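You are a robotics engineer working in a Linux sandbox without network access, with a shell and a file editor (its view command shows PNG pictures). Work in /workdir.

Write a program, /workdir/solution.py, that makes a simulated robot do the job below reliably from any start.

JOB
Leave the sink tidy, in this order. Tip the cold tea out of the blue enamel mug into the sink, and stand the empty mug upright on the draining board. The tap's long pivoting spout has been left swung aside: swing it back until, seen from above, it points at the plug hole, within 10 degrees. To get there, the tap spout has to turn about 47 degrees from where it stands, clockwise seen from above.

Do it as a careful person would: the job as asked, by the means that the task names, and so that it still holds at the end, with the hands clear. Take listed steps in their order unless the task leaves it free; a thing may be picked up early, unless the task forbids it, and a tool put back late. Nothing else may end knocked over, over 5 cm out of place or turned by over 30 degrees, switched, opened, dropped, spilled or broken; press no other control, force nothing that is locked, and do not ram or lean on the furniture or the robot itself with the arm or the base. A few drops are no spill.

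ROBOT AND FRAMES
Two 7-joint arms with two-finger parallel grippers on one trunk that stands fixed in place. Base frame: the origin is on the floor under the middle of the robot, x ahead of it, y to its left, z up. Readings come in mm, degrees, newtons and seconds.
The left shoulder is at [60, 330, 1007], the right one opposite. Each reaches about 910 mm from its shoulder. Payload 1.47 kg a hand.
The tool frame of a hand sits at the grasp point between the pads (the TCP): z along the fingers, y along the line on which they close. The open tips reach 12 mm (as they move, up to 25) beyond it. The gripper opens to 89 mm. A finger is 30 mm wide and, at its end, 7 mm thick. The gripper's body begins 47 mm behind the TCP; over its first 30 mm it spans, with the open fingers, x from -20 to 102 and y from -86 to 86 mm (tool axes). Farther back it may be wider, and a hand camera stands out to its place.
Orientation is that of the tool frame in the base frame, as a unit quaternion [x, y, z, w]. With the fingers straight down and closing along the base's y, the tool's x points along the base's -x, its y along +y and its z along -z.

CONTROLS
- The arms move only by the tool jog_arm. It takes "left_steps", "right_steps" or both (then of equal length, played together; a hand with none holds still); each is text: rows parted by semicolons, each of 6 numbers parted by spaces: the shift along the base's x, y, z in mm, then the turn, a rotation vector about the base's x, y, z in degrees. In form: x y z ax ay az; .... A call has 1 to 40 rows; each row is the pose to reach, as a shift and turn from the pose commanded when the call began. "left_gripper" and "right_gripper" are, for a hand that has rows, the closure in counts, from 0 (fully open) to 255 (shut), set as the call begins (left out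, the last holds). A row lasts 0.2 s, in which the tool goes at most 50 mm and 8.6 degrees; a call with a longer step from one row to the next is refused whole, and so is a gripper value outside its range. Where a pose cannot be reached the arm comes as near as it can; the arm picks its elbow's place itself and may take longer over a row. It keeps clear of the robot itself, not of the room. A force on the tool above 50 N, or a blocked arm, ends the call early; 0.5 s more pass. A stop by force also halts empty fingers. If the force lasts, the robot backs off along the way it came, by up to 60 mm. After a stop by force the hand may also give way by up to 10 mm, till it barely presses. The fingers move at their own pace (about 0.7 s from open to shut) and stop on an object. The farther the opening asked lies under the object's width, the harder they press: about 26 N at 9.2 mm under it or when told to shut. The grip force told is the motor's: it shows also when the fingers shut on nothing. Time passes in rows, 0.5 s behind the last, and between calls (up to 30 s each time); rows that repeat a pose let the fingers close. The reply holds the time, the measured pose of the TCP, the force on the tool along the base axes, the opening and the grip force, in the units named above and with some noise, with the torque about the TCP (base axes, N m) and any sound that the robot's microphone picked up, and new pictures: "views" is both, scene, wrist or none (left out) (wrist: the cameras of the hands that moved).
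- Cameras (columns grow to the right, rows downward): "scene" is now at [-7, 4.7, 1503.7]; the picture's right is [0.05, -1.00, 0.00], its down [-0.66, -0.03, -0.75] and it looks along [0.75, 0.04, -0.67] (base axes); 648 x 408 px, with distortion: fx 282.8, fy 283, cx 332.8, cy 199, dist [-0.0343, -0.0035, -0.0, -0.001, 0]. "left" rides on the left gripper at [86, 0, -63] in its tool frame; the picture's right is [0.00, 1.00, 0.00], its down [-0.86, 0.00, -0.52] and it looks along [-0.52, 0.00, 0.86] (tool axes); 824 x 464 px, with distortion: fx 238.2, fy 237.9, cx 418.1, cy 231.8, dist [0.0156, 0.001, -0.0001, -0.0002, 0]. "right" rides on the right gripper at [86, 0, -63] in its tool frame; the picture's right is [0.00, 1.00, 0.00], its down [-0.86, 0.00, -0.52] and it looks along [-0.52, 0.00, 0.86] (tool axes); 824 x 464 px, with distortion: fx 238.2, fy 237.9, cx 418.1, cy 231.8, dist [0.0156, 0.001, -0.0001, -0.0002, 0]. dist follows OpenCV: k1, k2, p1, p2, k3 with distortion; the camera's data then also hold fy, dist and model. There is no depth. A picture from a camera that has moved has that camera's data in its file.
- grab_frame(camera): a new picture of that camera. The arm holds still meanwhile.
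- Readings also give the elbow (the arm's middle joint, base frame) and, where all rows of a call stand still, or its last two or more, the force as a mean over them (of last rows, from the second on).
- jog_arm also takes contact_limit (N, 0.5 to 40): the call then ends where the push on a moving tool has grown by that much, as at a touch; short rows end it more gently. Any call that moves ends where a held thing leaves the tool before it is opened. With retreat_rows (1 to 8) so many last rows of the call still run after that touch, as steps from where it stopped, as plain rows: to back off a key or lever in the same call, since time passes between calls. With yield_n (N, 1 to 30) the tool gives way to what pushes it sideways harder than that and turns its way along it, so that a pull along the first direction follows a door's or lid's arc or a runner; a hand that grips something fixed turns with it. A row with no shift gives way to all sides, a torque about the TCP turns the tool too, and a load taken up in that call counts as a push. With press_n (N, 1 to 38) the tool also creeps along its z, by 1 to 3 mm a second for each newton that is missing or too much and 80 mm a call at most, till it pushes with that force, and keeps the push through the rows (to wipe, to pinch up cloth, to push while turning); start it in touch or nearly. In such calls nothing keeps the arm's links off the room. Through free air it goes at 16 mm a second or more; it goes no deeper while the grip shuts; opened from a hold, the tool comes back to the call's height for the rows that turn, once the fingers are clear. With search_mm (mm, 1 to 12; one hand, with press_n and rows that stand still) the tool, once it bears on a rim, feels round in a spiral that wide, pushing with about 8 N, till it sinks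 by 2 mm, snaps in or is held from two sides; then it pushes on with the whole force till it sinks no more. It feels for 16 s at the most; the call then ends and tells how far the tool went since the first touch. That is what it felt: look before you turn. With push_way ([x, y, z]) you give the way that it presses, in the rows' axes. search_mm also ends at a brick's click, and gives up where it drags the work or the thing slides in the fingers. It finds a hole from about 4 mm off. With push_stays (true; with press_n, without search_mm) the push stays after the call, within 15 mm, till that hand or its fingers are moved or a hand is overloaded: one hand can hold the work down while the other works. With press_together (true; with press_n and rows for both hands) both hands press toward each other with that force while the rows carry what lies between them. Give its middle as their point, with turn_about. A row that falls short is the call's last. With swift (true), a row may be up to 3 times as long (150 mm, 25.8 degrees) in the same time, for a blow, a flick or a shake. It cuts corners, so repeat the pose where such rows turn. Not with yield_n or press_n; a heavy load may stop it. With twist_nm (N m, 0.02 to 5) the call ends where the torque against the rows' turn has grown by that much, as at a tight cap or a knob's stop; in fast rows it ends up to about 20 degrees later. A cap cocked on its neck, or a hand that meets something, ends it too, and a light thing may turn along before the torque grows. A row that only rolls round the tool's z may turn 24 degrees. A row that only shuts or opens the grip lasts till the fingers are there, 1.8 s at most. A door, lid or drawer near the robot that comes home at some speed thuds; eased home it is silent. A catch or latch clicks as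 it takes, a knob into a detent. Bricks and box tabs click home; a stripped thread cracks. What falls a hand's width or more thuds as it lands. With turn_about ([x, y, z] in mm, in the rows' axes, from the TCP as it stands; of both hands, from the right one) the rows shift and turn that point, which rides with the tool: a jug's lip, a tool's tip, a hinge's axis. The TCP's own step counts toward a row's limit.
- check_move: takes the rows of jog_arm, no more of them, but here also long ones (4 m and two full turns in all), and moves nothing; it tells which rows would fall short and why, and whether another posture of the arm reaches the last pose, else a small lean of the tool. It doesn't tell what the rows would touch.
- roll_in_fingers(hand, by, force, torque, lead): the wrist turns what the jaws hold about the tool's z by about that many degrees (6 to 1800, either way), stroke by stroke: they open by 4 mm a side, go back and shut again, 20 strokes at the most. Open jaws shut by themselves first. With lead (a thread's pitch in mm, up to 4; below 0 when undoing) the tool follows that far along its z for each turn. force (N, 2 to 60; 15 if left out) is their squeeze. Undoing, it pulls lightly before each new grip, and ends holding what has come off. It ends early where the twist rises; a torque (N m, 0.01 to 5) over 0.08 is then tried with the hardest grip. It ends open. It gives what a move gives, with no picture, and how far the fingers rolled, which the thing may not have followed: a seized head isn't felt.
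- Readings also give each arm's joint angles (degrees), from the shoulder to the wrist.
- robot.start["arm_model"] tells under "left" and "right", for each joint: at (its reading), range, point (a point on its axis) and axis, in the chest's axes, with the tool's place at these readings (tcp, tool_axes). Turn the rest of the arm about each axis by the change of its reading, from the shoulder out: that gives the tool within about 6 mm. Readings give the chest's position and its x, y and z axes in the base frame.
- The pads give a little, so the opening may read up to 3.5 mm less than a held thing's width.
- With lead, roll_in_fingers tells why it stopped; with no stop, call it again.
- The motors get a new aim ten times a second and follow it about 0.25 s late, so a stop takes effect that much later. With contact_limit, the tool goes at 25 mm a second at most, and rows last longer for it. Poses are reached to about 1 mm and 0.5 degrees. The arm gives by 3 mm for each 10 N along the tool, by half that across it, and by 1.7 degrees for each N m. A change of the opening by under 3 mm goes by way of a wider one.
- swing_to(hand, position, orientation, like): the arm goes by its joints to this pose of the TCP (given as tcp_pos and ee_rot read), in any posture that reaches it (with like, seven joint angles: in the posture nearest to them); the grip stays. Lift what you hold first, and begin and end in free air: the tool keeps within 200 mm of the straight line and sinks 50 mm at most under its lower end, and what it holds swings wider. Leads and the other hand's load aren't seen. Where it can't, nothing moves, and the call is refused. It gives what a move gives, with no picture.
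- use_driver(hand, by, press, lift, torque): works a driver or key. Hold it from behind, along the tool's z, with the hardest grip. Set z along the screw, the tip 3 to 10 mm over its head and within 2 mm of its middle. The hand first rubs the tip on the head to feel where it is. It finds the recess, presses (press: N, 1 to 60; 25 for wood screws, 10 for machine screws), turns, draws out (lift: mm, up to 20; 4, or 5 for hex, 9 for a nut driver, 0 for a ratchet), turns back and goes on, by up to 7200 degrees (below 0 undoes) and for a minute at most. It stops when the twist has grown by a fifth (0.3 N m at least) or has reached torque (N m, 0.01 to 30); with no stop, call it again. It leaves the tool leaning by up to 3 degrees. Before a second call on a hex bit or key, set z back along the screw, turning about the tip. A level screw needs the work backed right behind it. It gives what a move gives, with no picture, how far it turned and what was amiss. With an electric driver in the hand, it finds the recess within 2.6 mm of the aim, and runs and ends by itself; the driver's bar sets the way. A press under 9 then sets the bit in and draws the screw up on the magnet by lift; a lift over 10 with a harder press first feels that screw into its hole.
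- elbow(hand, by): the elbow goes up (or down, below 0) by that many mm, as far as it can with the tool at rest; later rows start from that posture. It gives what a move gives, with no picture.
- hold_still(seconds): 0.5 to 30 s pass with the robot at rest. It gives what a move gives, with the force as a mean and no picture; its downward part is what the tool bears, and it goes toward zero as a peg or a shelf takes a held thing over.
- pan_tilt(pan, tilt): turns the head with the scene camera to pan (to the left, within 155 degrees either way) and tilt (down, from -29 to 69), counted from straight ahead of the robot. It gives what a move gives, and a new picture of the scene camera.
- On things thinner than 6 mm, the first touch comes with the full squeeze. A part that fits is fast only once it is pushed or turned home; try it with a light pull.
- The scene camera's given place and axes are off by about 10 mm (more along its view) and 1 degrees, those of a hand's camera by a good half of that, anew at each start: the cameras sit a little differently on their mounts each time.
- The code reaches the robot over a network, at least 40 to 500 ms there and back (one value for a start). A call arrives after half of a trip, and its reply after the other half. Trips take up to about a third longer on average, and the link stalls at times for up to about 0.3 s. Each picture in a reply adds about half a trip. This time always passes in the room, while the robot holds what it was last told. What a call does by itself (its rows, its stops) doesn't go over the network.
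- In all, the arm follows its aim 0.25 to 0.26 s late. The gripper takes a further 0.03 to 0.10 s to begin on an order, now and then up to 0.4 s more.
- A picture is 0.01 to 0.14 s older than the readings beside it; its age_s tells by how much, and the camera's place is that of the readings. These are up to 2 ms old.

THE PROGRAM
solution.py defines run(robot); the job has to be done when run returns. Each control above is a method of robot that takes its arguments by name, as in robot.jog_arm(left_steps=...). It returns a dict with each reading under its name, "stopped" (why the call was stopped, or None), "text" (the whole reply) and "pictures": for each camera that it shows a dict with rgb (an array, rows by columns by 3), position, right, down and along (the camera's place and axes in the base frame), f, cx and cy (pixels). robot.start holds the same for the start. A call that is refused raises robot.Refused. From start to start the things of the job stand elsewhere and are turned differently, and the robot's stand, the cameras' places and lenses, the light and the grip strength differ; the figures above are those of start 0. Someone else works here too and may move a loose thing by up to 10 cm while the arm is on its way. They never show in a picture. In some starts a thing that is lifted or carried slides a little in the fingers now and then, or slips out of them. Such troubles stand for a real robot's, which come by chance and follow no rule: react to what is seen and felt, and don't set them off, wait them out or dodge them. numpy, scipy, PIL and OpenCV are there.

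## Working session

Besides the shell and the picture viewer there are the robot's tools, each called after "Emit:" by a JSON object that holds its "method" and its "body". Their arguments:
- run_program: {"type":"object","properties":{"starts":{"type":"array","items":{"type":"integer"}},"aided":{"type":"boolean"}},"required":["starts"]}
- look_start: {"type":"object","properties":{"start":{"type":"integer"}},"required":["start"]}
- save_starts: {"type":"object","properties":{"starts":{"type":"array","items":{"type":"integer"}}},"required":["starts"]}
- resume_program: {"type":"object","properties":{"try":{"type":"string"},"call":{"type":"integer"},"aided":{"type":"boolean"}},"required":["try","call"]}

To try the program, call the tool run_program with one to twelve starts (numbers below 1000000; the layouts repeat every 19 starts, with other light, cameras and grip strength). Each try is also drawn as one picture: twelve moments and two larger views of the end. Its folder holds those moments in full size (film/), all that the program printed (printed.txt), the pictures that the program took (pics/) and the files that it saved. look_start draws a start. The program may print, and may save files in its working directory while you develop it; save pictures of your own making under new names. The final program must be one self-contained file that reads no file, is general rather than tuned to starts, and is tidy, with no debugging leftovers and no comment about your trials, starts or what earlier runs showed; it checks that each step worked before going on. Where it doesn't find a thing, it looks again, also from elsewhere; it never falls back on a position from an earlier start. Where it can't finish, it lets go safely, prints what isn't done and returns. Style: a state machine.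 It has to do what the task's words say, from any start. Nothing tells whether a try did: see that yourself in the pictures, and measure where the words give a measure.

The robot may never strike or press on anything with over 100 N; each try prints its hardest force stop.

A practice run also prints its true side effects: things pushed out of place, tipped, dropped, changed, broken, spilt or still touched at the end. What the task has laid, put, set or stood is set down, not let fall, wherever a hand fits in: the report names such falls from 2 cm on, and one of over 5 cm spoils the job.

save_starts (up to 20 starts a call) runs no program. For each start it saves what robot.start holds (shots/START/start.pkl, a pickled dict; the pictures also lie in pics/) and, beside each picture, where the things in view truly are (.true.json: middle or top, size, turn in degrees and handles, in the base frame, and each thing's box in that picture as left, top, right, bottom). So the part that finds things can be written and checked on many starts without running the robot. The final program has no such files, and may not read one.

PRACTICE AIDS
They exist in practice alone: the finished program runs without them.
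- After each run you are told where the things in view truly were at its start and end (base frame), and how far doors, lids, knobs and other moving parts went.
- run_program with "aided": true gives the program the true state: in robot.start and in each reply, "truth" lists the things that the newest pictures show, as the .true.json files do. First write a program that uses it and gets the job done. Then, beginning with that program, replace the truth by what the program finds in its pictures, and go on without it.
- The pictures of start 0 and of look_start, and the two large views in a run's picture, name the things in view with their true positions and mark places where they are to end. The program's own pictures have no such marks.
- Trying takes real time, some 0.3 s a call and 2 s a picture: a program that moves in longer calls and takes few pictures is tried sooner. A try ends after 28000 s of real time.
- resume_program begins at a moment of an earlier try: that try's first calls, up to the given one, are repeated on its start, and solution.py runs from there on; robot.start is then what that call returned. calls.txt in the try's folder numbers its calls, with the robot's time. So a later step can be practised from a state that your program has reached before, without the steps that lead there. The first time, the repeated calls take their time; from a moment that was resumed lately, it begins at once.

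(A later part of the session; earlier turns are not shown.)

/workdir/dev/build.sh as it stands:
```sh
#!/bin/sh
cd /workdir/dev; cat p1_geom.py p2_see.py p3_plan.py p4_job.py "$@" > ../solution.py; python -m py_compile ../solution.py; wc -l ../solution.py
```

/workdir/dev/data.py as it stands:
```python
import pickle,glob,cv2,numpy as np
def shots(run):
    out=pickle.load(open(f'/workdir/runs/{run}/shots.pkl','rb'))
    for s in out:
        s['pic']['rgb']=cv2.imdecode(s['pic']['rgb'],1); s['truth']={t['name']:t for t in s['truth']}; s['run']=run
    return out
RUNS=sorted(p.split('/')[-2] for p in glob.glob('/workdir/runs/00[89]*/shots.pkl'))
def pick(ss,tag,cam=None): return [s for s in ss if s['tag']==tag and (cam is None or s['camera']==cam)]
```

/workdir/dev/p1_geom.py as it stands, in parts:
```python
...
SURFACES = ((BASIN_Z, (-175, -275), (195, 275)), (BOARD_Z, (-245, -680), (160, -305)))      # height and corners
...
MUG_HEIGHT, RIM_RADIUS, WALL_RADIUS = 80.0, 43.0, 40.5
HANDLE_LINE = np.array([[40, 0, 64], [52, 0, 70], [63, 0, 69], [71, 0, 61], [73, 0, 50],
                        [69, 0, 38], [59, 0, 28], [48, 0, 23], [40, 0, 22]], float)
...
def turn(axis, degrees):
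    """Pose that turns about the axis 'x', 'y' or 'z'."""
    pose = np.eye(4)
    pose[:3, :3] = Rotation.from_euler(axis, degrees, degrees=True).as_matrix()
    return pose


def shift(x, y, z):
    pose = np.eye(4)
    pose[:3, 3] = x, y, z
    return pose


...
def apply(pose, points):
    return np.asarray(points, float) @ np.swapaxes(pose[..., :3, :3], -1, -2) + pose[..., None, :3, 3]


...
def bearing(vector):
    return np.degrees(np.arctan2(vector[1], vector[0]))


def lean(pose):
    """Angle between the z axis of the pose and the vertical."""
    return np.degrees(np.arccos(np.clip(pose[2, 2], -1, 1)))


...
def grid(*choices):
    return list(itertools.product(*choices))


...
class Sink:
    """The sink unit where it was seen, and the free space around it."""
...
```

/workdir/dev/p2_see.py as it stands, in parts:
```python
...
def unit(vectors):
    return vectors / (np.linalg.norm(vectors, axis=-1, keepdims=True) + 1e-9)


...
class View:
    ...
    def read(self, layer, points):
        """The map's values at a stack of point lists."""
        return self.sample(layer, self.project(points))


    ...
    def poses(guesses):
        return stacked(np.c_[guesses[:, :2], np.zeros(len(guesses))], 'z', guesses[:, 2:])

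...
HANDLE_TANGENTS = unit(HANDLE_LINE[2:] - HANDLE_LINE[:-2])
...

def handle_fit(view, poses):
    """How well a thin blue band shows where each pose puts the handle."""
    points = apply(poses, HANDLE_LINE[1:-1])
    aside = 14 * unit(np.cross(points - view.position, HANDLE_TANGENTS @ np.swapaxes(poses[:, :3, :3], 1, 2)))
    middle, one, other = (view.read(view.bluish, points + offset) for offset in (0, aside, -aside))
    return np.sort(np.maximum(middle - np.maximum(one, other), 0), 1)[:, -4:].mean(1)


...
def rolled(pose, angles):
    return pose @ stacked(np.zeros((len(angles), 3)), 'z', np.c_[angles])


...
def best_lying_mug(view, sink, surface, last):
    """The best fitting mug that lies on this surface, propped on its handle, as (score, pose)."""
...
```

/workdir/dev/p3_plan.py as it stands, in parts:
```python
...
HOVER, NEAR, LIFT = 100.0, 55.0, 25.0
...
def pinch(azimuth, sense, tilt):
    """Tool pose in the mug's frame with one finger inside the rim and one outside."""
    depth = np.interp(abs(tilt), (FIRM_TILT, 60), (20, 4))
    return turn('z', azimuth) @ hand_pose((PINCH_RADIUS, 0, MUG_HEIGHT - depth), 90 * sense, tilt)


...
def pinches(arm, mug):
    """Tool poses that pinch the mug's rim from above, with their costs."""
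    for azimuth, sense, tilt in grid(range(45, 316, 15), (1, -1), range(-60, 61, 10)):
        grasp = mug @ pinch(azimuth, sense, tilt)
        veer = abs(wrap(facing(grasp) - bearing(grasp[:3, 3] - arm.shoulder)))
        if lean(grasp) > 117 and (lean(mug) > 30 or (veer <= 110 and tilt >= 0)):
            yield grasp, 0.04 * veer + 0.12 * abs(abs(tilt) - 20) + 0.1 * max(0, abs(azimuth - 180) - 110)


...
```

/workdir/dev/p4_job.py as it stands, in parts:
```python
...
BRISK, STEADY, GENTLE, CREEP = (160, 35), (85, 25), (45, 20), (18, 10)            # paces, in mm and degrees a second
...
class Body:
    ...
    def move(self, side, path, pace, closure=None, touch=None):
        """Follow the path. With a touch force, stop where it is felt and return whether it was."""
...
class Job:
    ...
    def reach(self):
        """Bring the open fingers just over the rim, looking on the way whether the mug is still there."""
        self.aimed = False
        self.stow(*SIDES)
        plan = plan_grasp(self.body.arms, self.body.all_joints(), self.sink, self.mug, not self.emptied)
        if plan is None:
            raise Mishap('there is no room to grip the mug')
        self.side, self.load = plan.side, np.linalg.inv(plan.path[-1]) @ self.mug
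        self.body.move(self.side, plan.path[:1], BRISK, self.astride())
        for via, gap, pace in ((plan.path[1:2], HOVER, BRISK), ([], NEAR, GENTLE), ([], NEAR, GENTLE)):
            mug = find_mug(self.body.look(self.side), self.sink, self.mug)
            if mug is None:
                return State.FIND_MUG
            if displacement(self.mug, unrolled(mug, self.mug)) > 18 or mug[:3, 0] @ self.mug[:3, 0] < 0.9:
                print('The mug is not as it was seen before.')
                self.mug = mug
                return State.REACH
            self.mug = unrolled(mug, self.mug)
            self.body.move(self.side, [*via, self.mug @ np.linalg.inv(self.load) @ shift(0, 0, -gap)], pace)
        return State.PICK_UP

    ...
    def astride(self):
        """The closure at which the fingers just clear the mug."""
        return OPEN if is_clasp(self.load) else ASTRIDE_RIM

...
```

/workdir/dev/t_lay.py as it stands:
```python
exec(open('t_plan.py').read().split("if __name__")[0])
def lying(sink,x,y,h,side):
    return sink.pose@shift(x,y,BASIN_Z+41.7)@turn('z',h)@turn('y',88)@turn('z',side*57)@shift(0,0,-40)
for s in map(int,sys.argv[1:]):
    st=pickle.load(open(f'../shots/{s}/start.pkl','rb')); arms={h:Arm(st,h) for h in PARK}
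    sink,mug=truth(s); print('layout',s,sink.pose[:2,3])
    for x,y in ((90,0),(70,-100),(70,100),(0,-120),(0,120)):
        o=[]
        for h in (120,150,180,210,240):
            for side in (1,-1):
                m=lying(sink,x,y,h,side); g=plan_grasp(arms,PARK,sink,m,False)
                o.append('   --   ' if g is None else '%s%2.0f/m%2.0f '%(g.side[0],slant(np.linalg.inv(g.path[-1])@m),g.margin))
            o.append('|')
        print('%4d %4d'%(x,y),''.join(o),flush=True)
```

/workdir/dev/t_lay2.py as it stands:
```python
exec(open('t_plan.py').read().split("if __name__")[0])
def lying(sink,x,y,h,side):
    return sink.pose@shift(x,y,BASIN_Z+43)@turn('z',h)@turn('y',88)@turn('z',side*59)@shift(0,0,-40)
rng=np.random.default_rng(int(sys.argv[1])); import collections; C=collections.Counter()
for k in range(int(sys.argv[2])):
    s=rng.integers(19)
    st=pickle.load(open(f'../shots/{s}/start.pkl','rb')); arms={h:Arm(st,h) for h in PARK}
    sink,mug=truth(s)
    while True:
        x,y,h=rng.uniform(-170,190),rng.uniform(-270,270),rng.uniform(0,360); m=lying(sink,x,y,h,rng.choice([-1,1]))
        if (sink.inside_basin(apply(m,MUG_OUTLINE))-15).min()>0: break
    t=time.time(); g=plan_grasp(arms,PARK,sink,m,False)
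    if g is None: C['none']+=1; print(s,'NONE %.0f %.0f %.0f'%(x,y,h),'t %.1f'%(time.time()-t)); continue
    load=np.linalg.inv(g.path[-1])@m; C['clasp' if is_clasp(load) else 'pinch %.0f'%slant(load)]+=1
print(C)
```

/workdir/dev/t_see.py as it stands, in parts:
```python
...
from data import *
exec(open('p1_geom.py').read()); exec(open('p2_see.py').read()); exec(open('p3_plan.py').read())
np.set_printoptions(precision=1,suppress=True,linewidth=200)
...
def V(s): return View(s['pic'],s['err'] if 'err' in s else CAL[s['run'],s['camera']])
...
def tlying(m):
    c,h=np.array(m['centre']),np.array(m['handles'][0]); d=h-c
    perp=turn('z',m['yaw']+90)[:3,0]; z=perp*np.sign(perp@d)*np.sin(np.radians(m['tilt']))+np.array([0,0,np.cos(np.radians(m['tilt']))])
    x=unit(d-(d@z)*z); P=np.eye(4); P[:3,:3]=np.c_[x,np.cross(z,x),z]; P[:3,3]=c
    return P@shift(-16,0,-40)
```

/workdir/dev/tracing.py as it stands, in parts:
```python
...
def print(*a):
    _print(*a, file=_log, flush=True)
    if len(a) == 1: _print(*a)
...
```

Emit:
{"method": "run_program", "body": {"starts": [2,5,7,8,10,11,12,13], "aided": true}}

```text
start 2: the program ran to its end; ended at 162 s after 70 calls; force stops 0; side effects: none; picture: runs/020_start2/film.png
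truly, at the start (base frame, mm): enamel mug middle [483.0, 250.0, 680.0], turned 3.0 degrees; steel sink middle [647.0, 25.0, 762.0], turned -90.0 degrees; draining board top [575.0, -305.0, 794.0], turned -90.0 degrees; tap spout middle [745.0, 42.0, 961.0], turned to 40.0 degrees (shut 0.0, open 40.0)
truly, at the end (base frame, mm): enamel mug middle [547.0, -275.0, 834.0], turned -14.0 degrees; steel sink middle [647.0, 25.0, 762.0], turned -90.0 degrees; draining board top [575.0, -305.0, 794.0], turned -90.0 degrees; tap spout middle [745.0, 42.0, 961.0], turned to 40.0 degrees (shut 0.0, open 40.0); tap lever middle [828.0, -11.0, 928.0], turned to -0.0 degrees (shut 0.0, open 80.0)
truly, parts that move: tap spout turns from 0 (shut) to 40 (open) degrees: 40 at the start, 40 to 40 on the way, 40 at the end; tap lever turns from 0 (shut) to 80 (open) degrees: -0 at the start, -0 to -0 on the way, -0 at the end; stickered sink door turns from 0 (shut) to 88 (open) degrees: 0 at the start, 0 to 0 on the way, 0 at the end; centre sink door turns from 0 (shut) to 100 (open) degrees: 0 at the start, 0 to 0 on the way, 0 at the end; sink drawer slides from 0 (shut) to 330 (open) mm: 0 at the start, 0 to 0 on the way, 0 at the end; hand gel pump slides from 0 (shut) to 12 (open) mm: -0 at the start, -0 to -0 on the way, -0 at the end; foam soap pump slides from 0 (shut) to 14 (open) mm: -0 at the start, -0 to -0 on the way, -0 at the end
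       DROP
POUR: injected drop
The mug needs a new grip.

start 5: the program ran to its end; ended at 179 s after 78 calls; force stops 0; side effects: none; picture: runs/020_start5/film.png
truly, at the start (base frame, mm): enamel mug middle [597.0, -73.0, 680.0], turned -59.0 degrees; steel sink middle [647.0, -25.0, 762.0], turned -90.0 degrees; draining board top [575.0, -355.0, 794.0], turned -90.0 degrees; tap spout middle [745.0, -8.0, 961.0], turned to 40.0 degrees (shut 0.0, open 40.0)
truly, at the end (base frame, mm): enamel mug middle [577.0, -366.0, 834.0], turned -69.0 degrees; steel sink middle [647.0, -25.0, 762.0], turned -90.0 degrees; draining board top [575.0, -355.0, 794.0], turned -90.0 degrees; tap spout middle [745.0, -8.0, 961.0], turned to 40.0 degrees (shut 0.0, open 40.0); tap lever middle [828.0, -61.0, 928.0], turned to -0.0 degrees (shut 0.0, open 80.0)
truly, parts that move: tap spout turns from 0 (shut) to 40 (open) degrees: 40 at the start, 40 to 40 on the way, 40 at the end; tap lever turns from 0 (shut) to 80 (open) degrees: -0 at the start, -0 to -0 on the way, -0 at the end; sink drawer slides from 0 (shut) to 330 (open) mm: 0 at the start, 0 to 0 on the way, 0 at the end; centre sink door turns from 0 (shut) to 100 (open) degrees: 0 at the start, 0 to 0 on the way, 0 at the end; hand gel pump slides from 0 (shut) to 12 (open) mm: -0 at the start, -0 to -0 on the way, -0 at the end; foam soap pump slides from 0 (shut) to 14 (open) mm: -0 at the start, -0 to -0 on the way, -0 at the end
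       DROP
POUR: injected drop
The mug needs a new grip.
The mug is not as it was seen before.

start 7: the program ran to its end; ended at 160 s after 78 calls; force stops 0; side effects: none; picture: runs/020_start7/film.png
truly, at the start (base frame, mm): enamel mug middle [760.0, 299.0, 680.0], turned 69.0 degrees; steel sink middle [697.0, 25.0, 762.0], turned -90.0 degrees; draining board top [625.0, -305.0, 794.0], turned -90.0 degrees; tap spout middle [795.0, 42.0, 961.0], turned to 40.0 degrees (shut 0.0, open 40.0)
truly, at the end (base frame, mm): enamel mug middle [632.0, -305.0, 834.0], turned 1.0 degrees; steel sink middle [697.0, 25.0, 762.0], turned -90.0 degrees; draining board top [625.0, -305.0, 794.0], turned -90.0 degrees; tap spout middle [795.0, 42.0, 961.0], turned to 40.0 degrees (shut 0.0, open 40.0); tap lever middle [878.0, -11.0, 928.0], turned to -0.0 degrees (shut 0.0, open 80.0)
truly, parts that move: tap spout turns from 0 (shut) to 40 (open) degrees: 40 at the start, 40 to 40 on the way, 40 at the end; tap lever turns from 0 (shut) to 80 (open) degrees: -0 at the start, -0 to -0 on the way, -0 at the end; sink drawer slides from 0 (shut) to 330 (open) mm: 0 at the start, 0 to 0 on the way, 0 at the end; centre sink door turns from 0 (shut) to 100 (open) degrees: 0 at the start, 0 to 0 on the way, 0 at the end; hand gel pump slides from 0 (shut) to 12 (open) mm: -0 at the start, -0 to -0 on the way, -0 at the end; foam soap pump slides from 0 (shut) to 14 (open) mm: -0 at the start, -0 to -0 on the way, -0 at the end
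       DROP
POUR: injected drop
The mug needs a new grip.
The mug is not as it was seen before.

start 8: the program ran to its end; ended at 185 s after 78 calls; force stops 0; side effects: none; picture: runs/020_start8/film.png
truly, at the start (base frame, mm): enamel mug middle [717.0, 37.0, 680.0], turned -85.0 degrees; steel sink middle [697.0, -25.0, 762.0], turned -90.0 degrees; draining board top [625.0, -355.0, 794.0], turned -90.0 degrees; tap spout middle [795.0, -8.0, 961.0], turned to 40.0 degrees (shut 0.0, open 40.0)
truly, at the end (base frame, mm): enamel mug middle [610.0, -364.0, 834.0], turned -166.0 degrees; steel sink middle [697.0, -25.0, 762.0], turned -90.0 degrees; draining board top [625.0, -355.0, 794.0], turned -90.0 degrees; tap spout middle [795.0, -8.0, 961.0], turned to 40.0 degrees (shut 0.0, open 40.0); tap lever middle [878.0, -61.0, 928.0], turned to -0.0 degrees (shut 0.0, open 80.0)
truly, parts that move: tap spout turns from 0 (shut) to 40 (open) degrees: 40 at the start, 40 to 40 on the way, 40 at the end; tap lever turns from 0 (shut) to 80 (open) degrees: -0 at the start, -0 to -0 on the way, -0 at the end; sink drawer slides from 0 (shut) to 330 (open) mm: 0 at the start, 0 to 0 on the way, 0 at the end; centre sink door turns from 0 (shut) to 100 (open) degrees: 0 at the start, 0 to 0 on the way, 0 at the end; foam soap pump slides from 0 (shut) to 14 (open) mm: -0 at the start, -0 to -0 on the way, -0 at the end; hand gel pump slides from 0 (shut) to 12 (open) mm: -0 at the start, -0 to -0 on the way, -0 at the end
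       DROP
POUR: injected drop
The mug needs a new grip.
The mug is not as it was seen before.

start 10: the program ran to its end; ended at 359 s after 140 calls; force stops 0; side effects: mug tipped; picture: runs/020_start10/film.png
truly, at the start (base frame, mm): enamel mug middle [539.0, 13.0, 680.0], turned -165.0 degrees; steel sink middle [697.0, 25.0, 762.0], turned -90.0 degrees; draining board top [625.0, -305.0, 794.0], turned -90.0 degrees; tap spout middle [795.0, 42.0, 961.0], turned to 40.0 degrees (shut 0.0, open 40.0)
truly, at the end (base frame, mm): enamel mug middle [744.0, 277.0, 680.0], turned -80.0 degrees; steel sink middle [697.0, 25.0, 762.0], turned -90.0 degrees; draining board top [625.0, -305.0, 794.0], turned -90.0 degrees; tap spout middle [795.0, 42.0, 961.0], turned to 40.0 degrees (shut 0.0, open 40.0)
truly, parts that move: tap spout turns from 0 (shut) to 40 (open) degrees: 40 at the start, 40 to 40 on the way, 40 at the end; tap lever turns from 0 (shut) to 80 (open) degrees: -0 at the start, -0 to -0 on the way, -0 at the end; sink drawer slides from 0 (shut) to 330 (open) mm: 0 at the start, 0 to 0 on the way, 0 at the end; centre sink door turns from 0 (shut) to 100 (open) degrees: 0 at the start, 0 to 0 on the way, 0 at the end; stickered sink door turns from 0 (shut) to 88 (open) degrees: 0 at the start, 0 to 0 on the way, 0 at the end
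       DROP
POUR: injected drop
PICK_UP: the fingers missed the mug
PICK_UP: the fingers missed the mug
PICK_UP: the fingers missed the mug
PICK_UP: the fingers missed the mug
PICK_UP: the fingers missed the mug
Not done: standing it on the draining board; swinging the spout over the plug hole.

start 11: the program ran to its end; ended at 186 s after 80 calls; force stops 0; side effects: mug tipped; mug was dropped, not set down; picture: runs/020_start11/film.png
truly, at the start (base frame, mm): enamel mug middle [763.0, 194.0, 680.0], turned 72.0 degrees; steel sink middle [647.0, 75.0, 762.0], turned -90.0 degrees; draining board top [575.0, -255.0, 794.0], turned -90.0 degrees; tap spout middle [745.0, 92.0, 961.0], turned to 40.0 degrees (shut 0.0, open 40.0)
truly, at the end (base frame, mm): enamel mug middle [606.0, 161.0, 675.0], turned 31.0 degrees; steel sink middle [647.0, 75.0, 762.0], turned -90.0 degrees; draining board top [575.0, -255.0, 794.0], turned -90.0 degrees; tap spout middle [745.0, 92.0, 961.0], turned to 40.0 degrees (shut 0.0, open 40.0)
truly, parts that move: tap spout turns from 0 (shut) to 40 (open) degrees: 40 at the start, 40 to 40 on the way, 40 at the end; tap lever turns from 0 (shut) to 80 (open) degrees: -0 at the start, -0 to -0 on the way, -0 at the end
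       DROP
POUR: injected drop
Not done: standing it on the draining board; swinging the spout over the plug hole.

start 12: the program ran to its end; ended at 142 s after 70 calls; force stops 0; side effects: none; picture: runs/020_start12/film.png
truly, at the start (base frame, mm): enamel mug middle [519.0, 118.0, 680.0], turned 164.0 degrees; steel sink middle [647.0, 75.0, 762.0], turned -90.0 degrees; draining board top [575.0, -255.0, 794.0], turned -90.0 degrees; tap spout middle [745.0, 92.0, 961.0], turned to 40.0 degrees (shut 0.0, open 40.0)
truly, at the end (base frame, mm): enamel mug middle [561.0, -246.0, 834.0], turned 122.0 degrees; steel sink middle [647.0, 75.0, 762.0], turned -90.0 degrees; draining board top [575.0, -255.0, 794.0], turned -90.0 degrees; tap spout middle [745.0, 92.0, 961.0], turned to 40.0 degrees (shut 0.0, open 40.0); tap lever middle [828.0, 39.0, 928.0], turned to -0.0 degrees (shut 0.0, open 80.0)
truly, parts that move: tap spout turns from 0 (shut) to 40 (open) degrees: 40 at the start, 40 to 40 on the way, 40 at the end; tap lever turns from 0 (shut) to 80 (open) degrees: -0 at the start, -0 to -0 on the way, -0 at the end; sink drawer slides from 0 (shut) to 330 (open) mm: 0 at the start, 0 to 0 on the way, 0 at the end; centre sink door turns from 0 (shut) to 100 (open) degrees: 0 at the start, 0 to 0 on the way, 0 at the end; hand gel pump slides from 0 (shut) to 12 (open) mm: -0 at the start, -0 to -0 on the way, -0 at the end; foam soap pump slides from 0 (shut) to 14 (open) mm: -0 at the start, -0 to -0 on the way, -0 at the end
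       DROP
POUR: injected drop
The mug needs a new grip.

start 13: the program ran to its end; ended at 148 s after 64 calls; force stops 0; side effects: none; picture: runs/020_start13/film.png
truly, at the start (base frame, mm): enamel mug middle [672.0, 5.0, 680.0], turned -21.0 degrees; steel sink middle [697.0, 75.0, 762.0], turned -90.0 degrees; draining board top [625.0, -255.0, 794.0], turned -90.0 degrees; tap spout middle [795.0, 92.0, 961.0], turned to 40.0 degrees (shut 0.0, open 40.0)
truly, at the end (base frame, mm): enamel mug middle [592.0, -235.0, 834.0], turned -98.0 degrees; steel sink middle [697.0, 75.0, 762.0], turned -90.0 degrees; draining board top [625.0, -255.0, 794.0], turned -90.0 degrees; tap spout middle [795.0, 92.0, 961.0], turned to 40.0 degrees (shut 0.0, open 40.0); tap lever middle [878.0, 39.0, 928.0], turned to -0.0 degrees (shut 0.0, open 80.0)
truly, parts that move: tap spout turns from 0 (shut) to 40 (open) degrees: 40 at the start, 40 to 40 on the way, 40 at the end; tap lever turns from 0 (shut) to 80 (open) degrees: -0 at the start, -0 to -0 on the way, -0 at the end; sink drawer slides from 0 (shut) to 330 (open) mm: 0 at the start, 0 to 0 on the way, 0 at the end; centre sink door turns from 0 (shut) to 100 (open) degrees: 0 at the start, 0 to 0 on the way, 0 at the end; stickered sink door turns from 0 (shut) to 88 (open) degrees: 0 at the start, 0 to 0 on the way, 0 at the end; hand gel pump slides from 0 (shut) to 12 (open) mm: -0 at the start, -0 to -0 on the way, -0 at the end; foam soap pump slides from 0 (shut) to 14 (open) mm: -0 at the start, -0 to -0 on the way, -0 at the end
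       DROP
POUR: injected drop
```

```bash
cd /workdir/runs; for s in 2 5 7 8 12 13; do echo -n "$s: "; sed -n '/DROP/,$p' 020_start$s/trace.txt | grep -m1 truth; done; for s in 10 11; do echo "#### $s"; sed -n '/DROP/,$p' 020_start$s/trace.txt | cut -c1-160 | head -34; done; cd ../dev; cat > t_sh.py <<'EOF'
from data import *
import sys
ims=[]
for a in sys.argv[1:]:
    r,k=a.split(':'); ims.append(cv2.resize(shots(r)[int(k)]['pic']['rgb'],None,fx=.75,fy=.75,interpolation=cv2.INTER_AREA))
while len(ims)%2: ims.append(ims[0]*0)
cv2.imwrite('/tmp/ly.png',np.vstack([np.hstack(ims[i:i+2]) for i in range(0,len(ims),2)])[...,::-1])
EOF
```

```text
2:        truth [559.0, 179.0, 919.0] 67.0 70
5:        truth [534.0, 237.0, 857.0] -41.0 76
7:        truth [580.0, 166.0, 821.0] 92.0 65
8:        truth [570.0, 132.0, 895.0] -146.0 73
12:        truth [553.0, 201.0, 895.0] -129.0 75
13:        truth [608.0, 406.0, 680.0] -33.0 0
#### 10
       DROP
POUR: injected drop
  79.5 == RECOVER
  87.2 == FIND_MUG
       truth [533.0, 406.0, 684.0] -170.0 88
       find_mug #12 [536.4 413.1 674.8] local [-115.4  170.8  681.6] handle -173 lean 88 axis 98 [0.42, 1.16, 0.06, 0.05] cpu 1.5
  90.1 == REACH
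       plan_grasp #12 left margin 16 slant 90 facing -81  cpu 2.9
       truth [533.0, 406.0, 684.0] -170.0 88
       find_mug #13 [535.9 404.3 674.8] local [-117.4  161.2  681.6] handle -176 lean 88 axis 96 [0.25, 1.15, -0.2, -0.02] cpu 1.5
       truth [533.0, 406.0, 684.0] -170.0 88
       find_mug #14 [536.1 403.4 674.8] local [-116.1  160.8  681.6] handle -174 lean 88 axis 97 [0.46, 0.99, -0.23, 0.0] cpu 1.6
       truth [533.0, 406.0, 684.0] -170.0 88
       find_mug #15 [530.9 402.8 674.8] local [-124.5  158.7  681.6] handle -179 lean 88 axis 93 [0.59, 0.91, -0.23, -0.0] cpu 1.6
 113.9 == PICK_UP
       touch True [548.5 401.  697. ] left [-2.6  2.  -9.2] [0.0, -0.6, 1.1]
PICK_UP: the fingers missed the mug
 123.0 == RECOVER
 131.2 == FIND_MUG
       truth [532.0, 407.0, 685.0] -172.0 88
       find_mug #16 [535.1 413.9 674.8] local [-117.2  171.2  681.6] handle -174 lean 88 axis 97 [0.41, 1.14, 0.15, 0.04] cpu 1.2
 134.2 == REACH
       plan_grasp #16 left margin 16 slant 90 facing -82  cpu 2.1
       truth [532.0, 407.0, 685.0] -172.0 88
       find_mug #17 [535.4 405.4 674.8] local [-118.9  161.8  681.6] handle -177 lean 88 axis 94 [0.26, 1.15, -0.19, -0.02] cpu 1.0
       truth [532.0, 407.0, 685.0] -172.0 88
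       find_mug #18 [535.3 405.  674.8] local [-118.   161.9  681.6] handle -175 lean 88 axis 96 [0.49, 1.01, -0.23, 0.0] cpu 1.0
       truth [532.0, 407.0, 685.0] -172.0 88
       find_mug #19 [528.9 405.3 674.8] local [-129.1  160.2  681.6] handle 178 lean 88 axis 89 [0.58, 0.89, -0.23, -0.0] cpu 1.1
 155.2 == PICK_UP
       touch True [547.6 403.7 699.5] left [ -3.8   0.8 -11.7] [0.5, -0.4, 1.6]
PICK_UP: the fingers missed the mug
 164.0 == RECOVER
 172.2 == FIND_MUG
#### 11
       DROP
POUR: injected drop
  65.7 == RECOVER
  71.6 == FIND_MUG
       truth [606.0, 161.0, 675.0] 31.0 88
       find_mug #12 [604.6 161.  674.8] local [-45.1 -54.7 681.6] handle 30 lean 88 axis -59 [0.25, 1.15, 0.08, 0.04] cpu 1.5
  73.9 == REACH
       plan_grasp #12 left margin 18 slant 60 facing -58  cpu 3.4
       truth [606.0, 161.0, 675.0] 31.0 88
       find_mug #13 None [0.31, 0.59, -0.09, 0.03] cpu 1.5
  83.9 == FIND_MUG
       truth [606.0, 161.0, 675.0] 31.0 88
       find_mug #14 [604.8 159.9 674.8] local [-44.6 -55.3 681.6] handle 29 lean 88 axis -60 [0.36, 1.17, 0.07, 0.02] cpu 1.6
  92.3 == REACH
       plan_grasp #14 left margin 16 slant 60 facing -58  cpu 1.9
       truth [606.0, 161.0, 675.0] 31.0 88
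       find_mug #15 None [0.29, 0.59, -0.1, 0.04] cpu 1.1
 102.5 == FIND_MUG
       truth [606.0, 161.0, 675.0] 31.0 88
       find_mug #16 [605.  160.  674.8] local [-44.  -54.7 681.6] handle 28 lean 88 axis -60 [0.26, 1.16, 0.08, 0.04] cpu 1.1
 110.4 == REACH
       plan_grasp #16 left margin 15 slant 60 facing -59  cpu 2.6
       truth [606.0, 161.0, 675.0] 31.0 88
       find_mug #17 None [0.31, 0.58, -0.07, 0.02] cpu 1.6
 120.6 == FIND_MUG
       truth [606.0, 161.0, 675.0] 31.0 88
       find_mug #18 [605.3 160.3 674.8] local [-44.6 -55.6 681.6] handle 30 lean 88 axis -58 [0.26, 1.16, 0.08, 0.06] cpu 1.5
 129.1 == REACH
       plan_grasp #18 left margin 17 slant 60 facing -57  cpu 3.2
       truth [606.0, 161.0, 675.0] 31.0 88
       find_mug #19 None [0.31, 0.62, -0.09, 0.03] cpu 1.6
 139.1 == FIND_MUG
       truth [606.0, 161.0, 675.0] 31.0 88
       find_mug #20 [605.1 159.7 674.8] local [-43.5 -54.6 681.6] handle 28 lean 88 axis -61 [0.26, 1.18, 0.08, 0.05] cpu 1.6
```

```bash
cd /workdir/dev; sed -n '/172.2/,$p' ../runs/020_start10/trace.txt | grep -v 'plan_grasp' | cut -c1-150 | tail -32; OMP_NUM_THREADS=1 python t_sh.py 020_start11:13 020_start10:15 020_start10:14 020_start10:-2
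```

```text
       find_mug #29 [746.9 282.6 674.8] local [113.8 100.9 681.6] handle -81 lean 88 axis -170 [0.35, 1.33, 0.05, 0.2] cpu 1.7
 274.1 == REACH
       truth [744.0, 277.0, 680.0] -80.0 88
       find_mug #30 [743.2 282.  674.8] local [109.9 100.6 681.6] handle -81 lean 88 axis -169 [0.31, 1.42, -0.17, -0.03] cpu 1.8
       truth [744.0, 277.0, 680.0] -80.0 88
       find_mug #31 [744.4 277.3 674.8] local [111.4  95.3 681.6] handle -81 lean 88 axis -170 [0.44, 1.44, -0.22, 0.0] cpu 1.6
       truth [744.0, 277.0, 680.0] -80.0 88
       find_mug #32 [744.3 276.7 674.8] local [111.3  95.  681.6] handle -81 lean 88 axis -170 [0.47, 1.13, -0.22, -0.0] cpu 1.8
 297.0 == PICK_UP
       touch False [713.3 312.9 710.4] left [ 0.6 -2.2 -0.6] [0.1, 0.5, -0.8]
       truth [744.0, 277.0, 680.0] -80.0 88
       find_held_mug #33 None [0.46] cpu 0.4
PICK_UP: the fingers missed the mug
 307.3 == RECOVER
 315.4 == FIND_MUG
       truth [744.0, 277.0, 680.0] -80.0 88
       find_mug #34 [747.2 282.7 674.8] local [114.4 100.3 681.6] handle -82 lean 88 axis -171 [0.41, 1.35, 0.15, 0.22] cpu 1.6
 318.5 == REACH
       truth [744.0, 277.0, 680.0] -80.0 88
       find_mug #35 [743.2 282.  674.8] local [109.9 100.5 681.6] handle -81 lean 88 axis -170 [0.32, 1.41, -0.17, -0.03] cpu 1.4
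       truth [744.0, 277.0, 680.0] -80.0 88
       find_mug #36 [744.5 277.7 674.8] local [111.5  95.7 681.6] handle -81 lean 88 axis -170 [0.44, 1.43, -0.22, 0.0] cpu 1.6
       truth [744.0, 277.0, 680.0] -80.0 88
       find_mug #37 [744.2 279.9 674.8] local [110.6  99.  681.6] handle -80 lean 88 axis -169 [0.44, 1.17, -0.22, -0.0] cpu 1.3
 340.3 == PICK_UP
       touch False [713.1 315.  709.7] left [-0.1 -2.   0.1] [-0.4, 0.5, -0.7]
       truth [744.0, 277.0, 680.0] -80.0 88
       find_held_mug #38 None [0.46] cpu 0.3
PICK_UP: the fingers missed the mug
 350.7 == RECOVER
 358.9 == RETIRE
Not done: standing it on the draining board; swinging the spout over the plug hole.
```

View /tmp/ly.png

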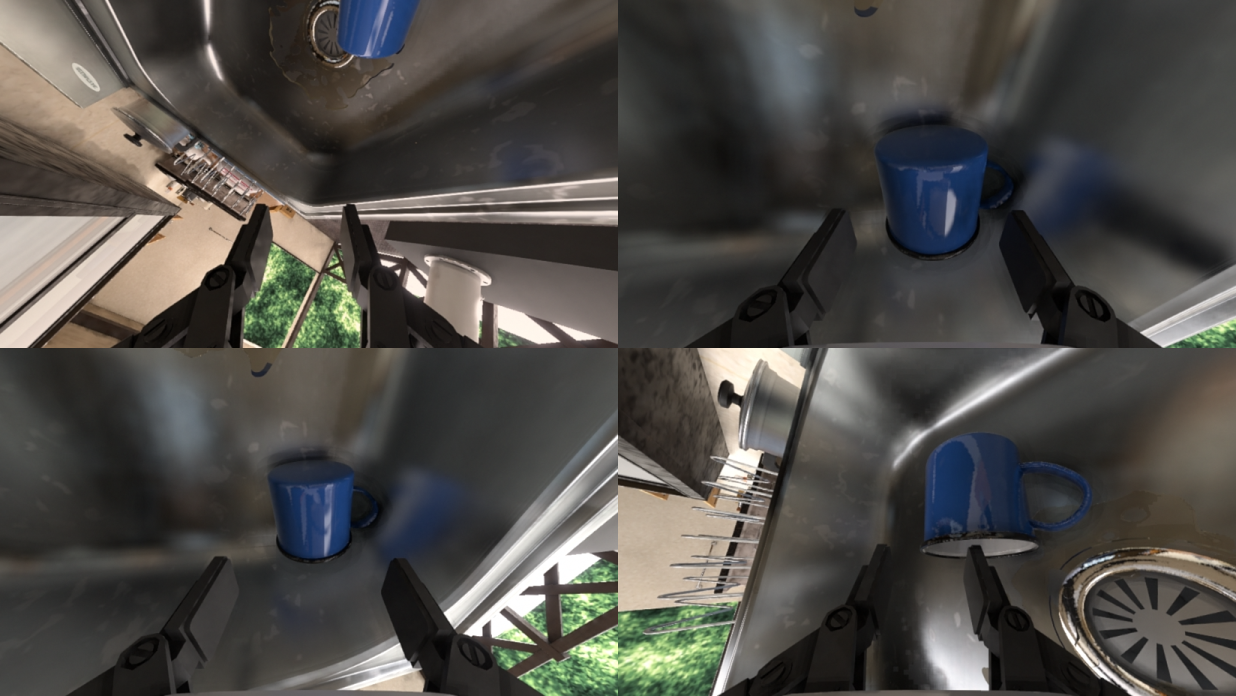

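```bash
cd /workdir/dev; python - <<'EOF'
s=open('p2_see.py').read()
s=s.replace('''def handle_fit(view, poses):
    """How well a thin blue band shows where each pose puts the handle."""
    points = apply(poses, HANDLE_LINE[1:-1])
    aside = 14 * unit(np.cross(points - view.position, HANDLE_TANGENTS @ np.swapaxes(poses[:, :3, :3], 1, 2)))
    middle, one, other = (view.read(view.bluish, points + offset) for offset in (0, aside, -aside))
    return np.sort(np.maximum(middle - np.maximum(one, other), 0), 1)[:, -4:].mean(1)
''','''def handle_fit(view, poses, layer=None):
    """How well a thin blue band shows where each pose puts the handle."""
    points = apply(poses, HANDLE_LINE[1:-1])
    aside = 14 * unit(np.cross(points - view.position, HANDLE_TANGENTS @ np.swapaxes(poses[:, :3, :3], 1, 2)))
    middle, one, other = (view.read(view.bluish, points + offset) for offset in (0, aside, -aside))
    return np.sort(np.maximum(middle - np.maximum(one, other), 0), 1)[:, -4:].mean(1)
''') if False else s
open('p2_see.py','w').write(s)
s=open('p3_plan.py').read()
s=s.replace("grid(range(45, 316, 15), (1, -1), range(-60, 61, 10))","grid(range(45, 316, 15), (1, -1), range(0, 61, 10))")
s=s.replace("if lean(grasp) > 117 and (lean(mug) > 30 or (veer <= 110 and tilt >= 0)):","if lean(grasp) > 117 and (veer <= 110 or lean(mug) > 30):")
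s=s.replace("0.12 * abs(abs(tilt) - 20)","0.12 * abs(tilt - 20)").replace("np.interp(abs(tilt), (FIRM","np.interp(tilt, (FIRM")
open('p3_plan.py','w').write(s)
s=open('p4_job.py').read()
s=s.replace('''        self.body.move(self.side, plan.path[:1], BRISK, self.astride())
        for via, gap, pace in ((plan.path[1:2], HOVER, BRISK), ([], NEAR, GENTLE), ([], NEAR, GENTLE)):
''','''        self.body.move(self.side, plan.path[:-1], BRISK, self.astride())
        for _ in range(2):
''')
s=s.replace("[*via, self.mug @ np.linalg.inv(self.load) @ shift(0, 0, -gap)], pace)","[self.mug @ np.linalg.inv(self.load) @ shift(0, 0, -NEAR)], GENTLE)")
open('p4_job.py','w').write(s)
EOF
export OMP_NUM_THREADS=1; cat > t_h2.py <<'EOF'
from t_see import *
data=[]
for r in ('016_start0','011_start5','018_start0','019_start3','020_start10','020_start11'):
    ss=shots(r); seen=set()
    for i,s in enumerate(ss):
        m=s['truth'].get('enamel mug')
        if not m or m['tilt']<45 or s['sink'] is None or s['tag'] not in('find_mug','reach'): continue
        key=(s['camera'],*np.round(s['tool'][:3,3]/40),*np.round(np.array(m['centre'])/20))
        if key in seen: continue
        seen.add(key); v=V(s); S=Sink(s['sink']); P=tlying(m)
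        val,Q=best_lying_mug(v,S,SURFACES[0],s['mug'] if s['tag']=='reach' else None)
        if val<.68: continue
        Q=Q@turn('z',bearing(np.array([0,0,-1.])@Q[:3,:3]))
        ang=np.arange(-180,180,5); R=rolled(Q,ang); tr=ang[np.argmax(R[:,:3,0]@P[:3,0])]
        h=handle_fit(v,R); ok=np.abs(ang)>=55
        pts=apply(R,HANDLE_LINE[4:5])[:,0]; n=unit(np.cross(pts-v.position,Q[:3,2])); clear=np.abs(np.sum(n*(pts-Q[:3,3]),1))>RIM_RADIUS+8
        h2=h*clear*ok
        print(r,i,s['tag'],'d %.0f'%np.linalg.norm(v.position-m['centre']),'true',tr,'h@true %.2f'%h[ang==tr][0],'clear',clear[ang==tr][0],'| raw',ang[(h*ok).argmax()],'%.2f'%(h*ok).max(),'| vis',ang[h2.argmax()],'%.2f'%h2.max())
EOF
python t_h2.py; (python t_lay2.py 0 40 > /tmp/a.txt &  python t_lay.py 4 13 > /tmp/b.txt; wait); cat /tmp/a.txt /tmp/b.txt
```

```text
016_start0 5 find_mug d 545 true 60 h@true 0.11 clear True | raw 160 0.55 | vis 140 0.15
016_start0 6 reach d 331 true 60 h@true 0.20 clear True | raw 165 0.39 | vis 150 0.23
016_start0 7 reach d 208 true 60 h@true 0.00 clear False | raw 165 0.25 | vis 160 0.20
016_start0 8 reach d 168 true 60 h@true 0.09 clear False | raw 55 0.17 | vis -70 0.17
016_start0 15 find_mug d 543 true 60 h@true 0.11 clear True | raw 160 0.57 | vis 140 0.17
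011_start5 13 find_mug d 645 true -170 h@true 0.13 clear False | raw 155 0.22 | vis 55 0.05
011_start5 14 find_mug d 886 true -170 h@true 0.29 clear False | raw -170 0.29 | vis -65 0.05
018_start0 5 find_mug d 545 true 60 h@true 0.14 clear True | raw 160 0.55 | vis 55 0.17
018_start0 6 reach d 330 true 60 h@true 0.22 clear True | raw 165 0.46 | vis 60 0.22
018_start0 7 reach d 207 true 60 h@true 0.03 clear False | raw 165 0.30 | vis 160 0.20
018_start0 8 reach d 169 true 60 h@true 0.22 clear False | raw 85 0.24 | vis 85 0.24
018_start0 9 find_mug d 560 true 60 h@true 0.06 clear False | raw -140 0.52 | vis -120 0.11
018_start0 10 reach d 378 true 60 h@true 0.21 clear False | raw -160 0.23 | vis -115 0.07
018_start0 11 reach d 224 true 60 h@true 0.25 clear False | raw 55 0.32 | vis -180 0.00
018_start0 12 reach d 181 true 60 h@true 0.34 clear False | raw 60 0.34 | vis -180 0.00
019_start3 5 find_mug d 560 true -60 h@true 0.01 clear True | raw 135 0.14 | vis 130 0.09
019_start3 6 reach d 359 true -60 h@true 0.22 clear True | raw -60 0.22 | vis -60 0.22
019_start3 7 reach d 199 true -60 h@true 0.07 clear False | raw 175 0.21 | vis -70 0.14
019_start3 8 reach d 162 true -60 h@true 0.17 clear False | raw 150 0.23 | vis 150 0.23
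019_start3 9 find_mug d 555 true -60 h@true 0.16 clear True | raw -145 0.44 | vis -55 0.17
019_start3 10 reach d 330 true -60 h@true 0.48 clear True | raw -55 0.53 | vis -55 0.53
019_start3 11 reach d 215 true -60 h@true 0.20 clear False | raw -60 0.20 | vis -180 0.00
019_start3 12 reach d 181 true -60 h@true 0.54 clear False | raw -60 0.54 | vis -180 0.00
020_start10 12 find_mug d 530 true 95 h@true 0.14 clear True | raw 165 0.60 | vis 85 0.16
020_start10 13 reach d 320 true 95 h@true 0.39 clear True | raw 165 0.58 | vis 95 0.39
020_start10 14 reach d 192 true 95 h@true 0.61 clear True | raw 95 0.61 | vis 95 0.61
020_start10 15 reach d 153 true 95 h@true 0.54 clear True | raw 90 0.71 | vis 90 0.71
020_start10 24 find_mug d 528 true 85 h@true 0.11 clear True | raw 75 0.33 | vis 75 0.33
020_start10 25 reach d 344 true 85 h@true 0.43 clear True | raw 75 0.58 | vis 75 0.58
020_start10 26 reach d 184 true 85 h@true 0.45 clear True | raw 75 0.79 | vis 75 0.79
020_start10 27 reach d 153 true 85 h@true 0.47 clear True | raw 75 0.68 | vis 75 0.68
020_start10 29 find_mug d 530 true 85 h@true 0.11 clear True | raw 75 0.27 | vis 75 0.27
020_start10 31 reach d 191 true 85 h@true 0.49 clear True | raw 75 0.77 | vis 75 0.77
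020_start11 12 find_mug d 554 true 60 h@true 0.29 clear True | raw 55 0.30 | vis 55 0.30
020_start11 22 find_mug d 554 true 60 h@true 0.27 clear True | raw 60 0.27 | vis 60 0.27
Counter({'clasp': 19, 'pinch 60': 11, 'pinch 50': 8, 'pinch 40': 2})
layout 4 [570. 149.]
  90    0 l50/m25 l50/m25 |r50/m28 r50/m27 |r50/m24 r50/m24 |l50/m24 l50/m25 |l50/m27 l40/m29 |
  70 -100 r50/m28 r50/m27 |r60/m28 r50/m27 |l60/m25 r60/m25 |l50/m27 l50/m25 |l60/m27 l60/m28 |
  70  100 l60/m23 l60/m21 |l60/m22 l50/m21 |l60/m25 l50/m24 |l40/m29 l50/m27 |l50/m27 l50/m28 |
   0 -120 r50/m25 r50/m24 |r60/m21 r60/m21 |l80/m21 l80/m21 |l60/m15 l60/m15 |l60/m 6 r70/m21 |
   0  120 l90/m21 l60/m 5 |l60/m13 l60/m15 |l90/m21 l90/m21 |l60/m28 l60/m30 |l40/m29 l40/m25 |
layout 13 [670. 249.]
  90    0 l40/m25 l50/m27 |l50/m23 l50/m22 |l50/m25 l60/m25 |l50/m24 l50/m23 |l50/m27 l40/m29 |
  70 -100 l50/m25 l40/m25 |l60/m20 l50/m23 |l60/m25 l60/m25 |l50/m24 l50/m25 |l60/m27 l60/m28 |
  70  100 l60/m25 l60/m20 |l50/m23 l60/m20 |l60/m25 l50/m23 |l40/m29 l50/m27 |l50/m27 l50/m28 |
   0 -120 l50/m25 l50/m25 |l60/m20 l60/m14 |l80/m21 l80/m21 |l60/m15 l60/m15 |l60/m 6 l100/m21 |
   0  120 l90/m21 l60/m 5 |l60/m13 l60/m15 |l90/m21 l90/m21 |l60/m28 l60/m30 |l40/m29 l40/m25 |
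```

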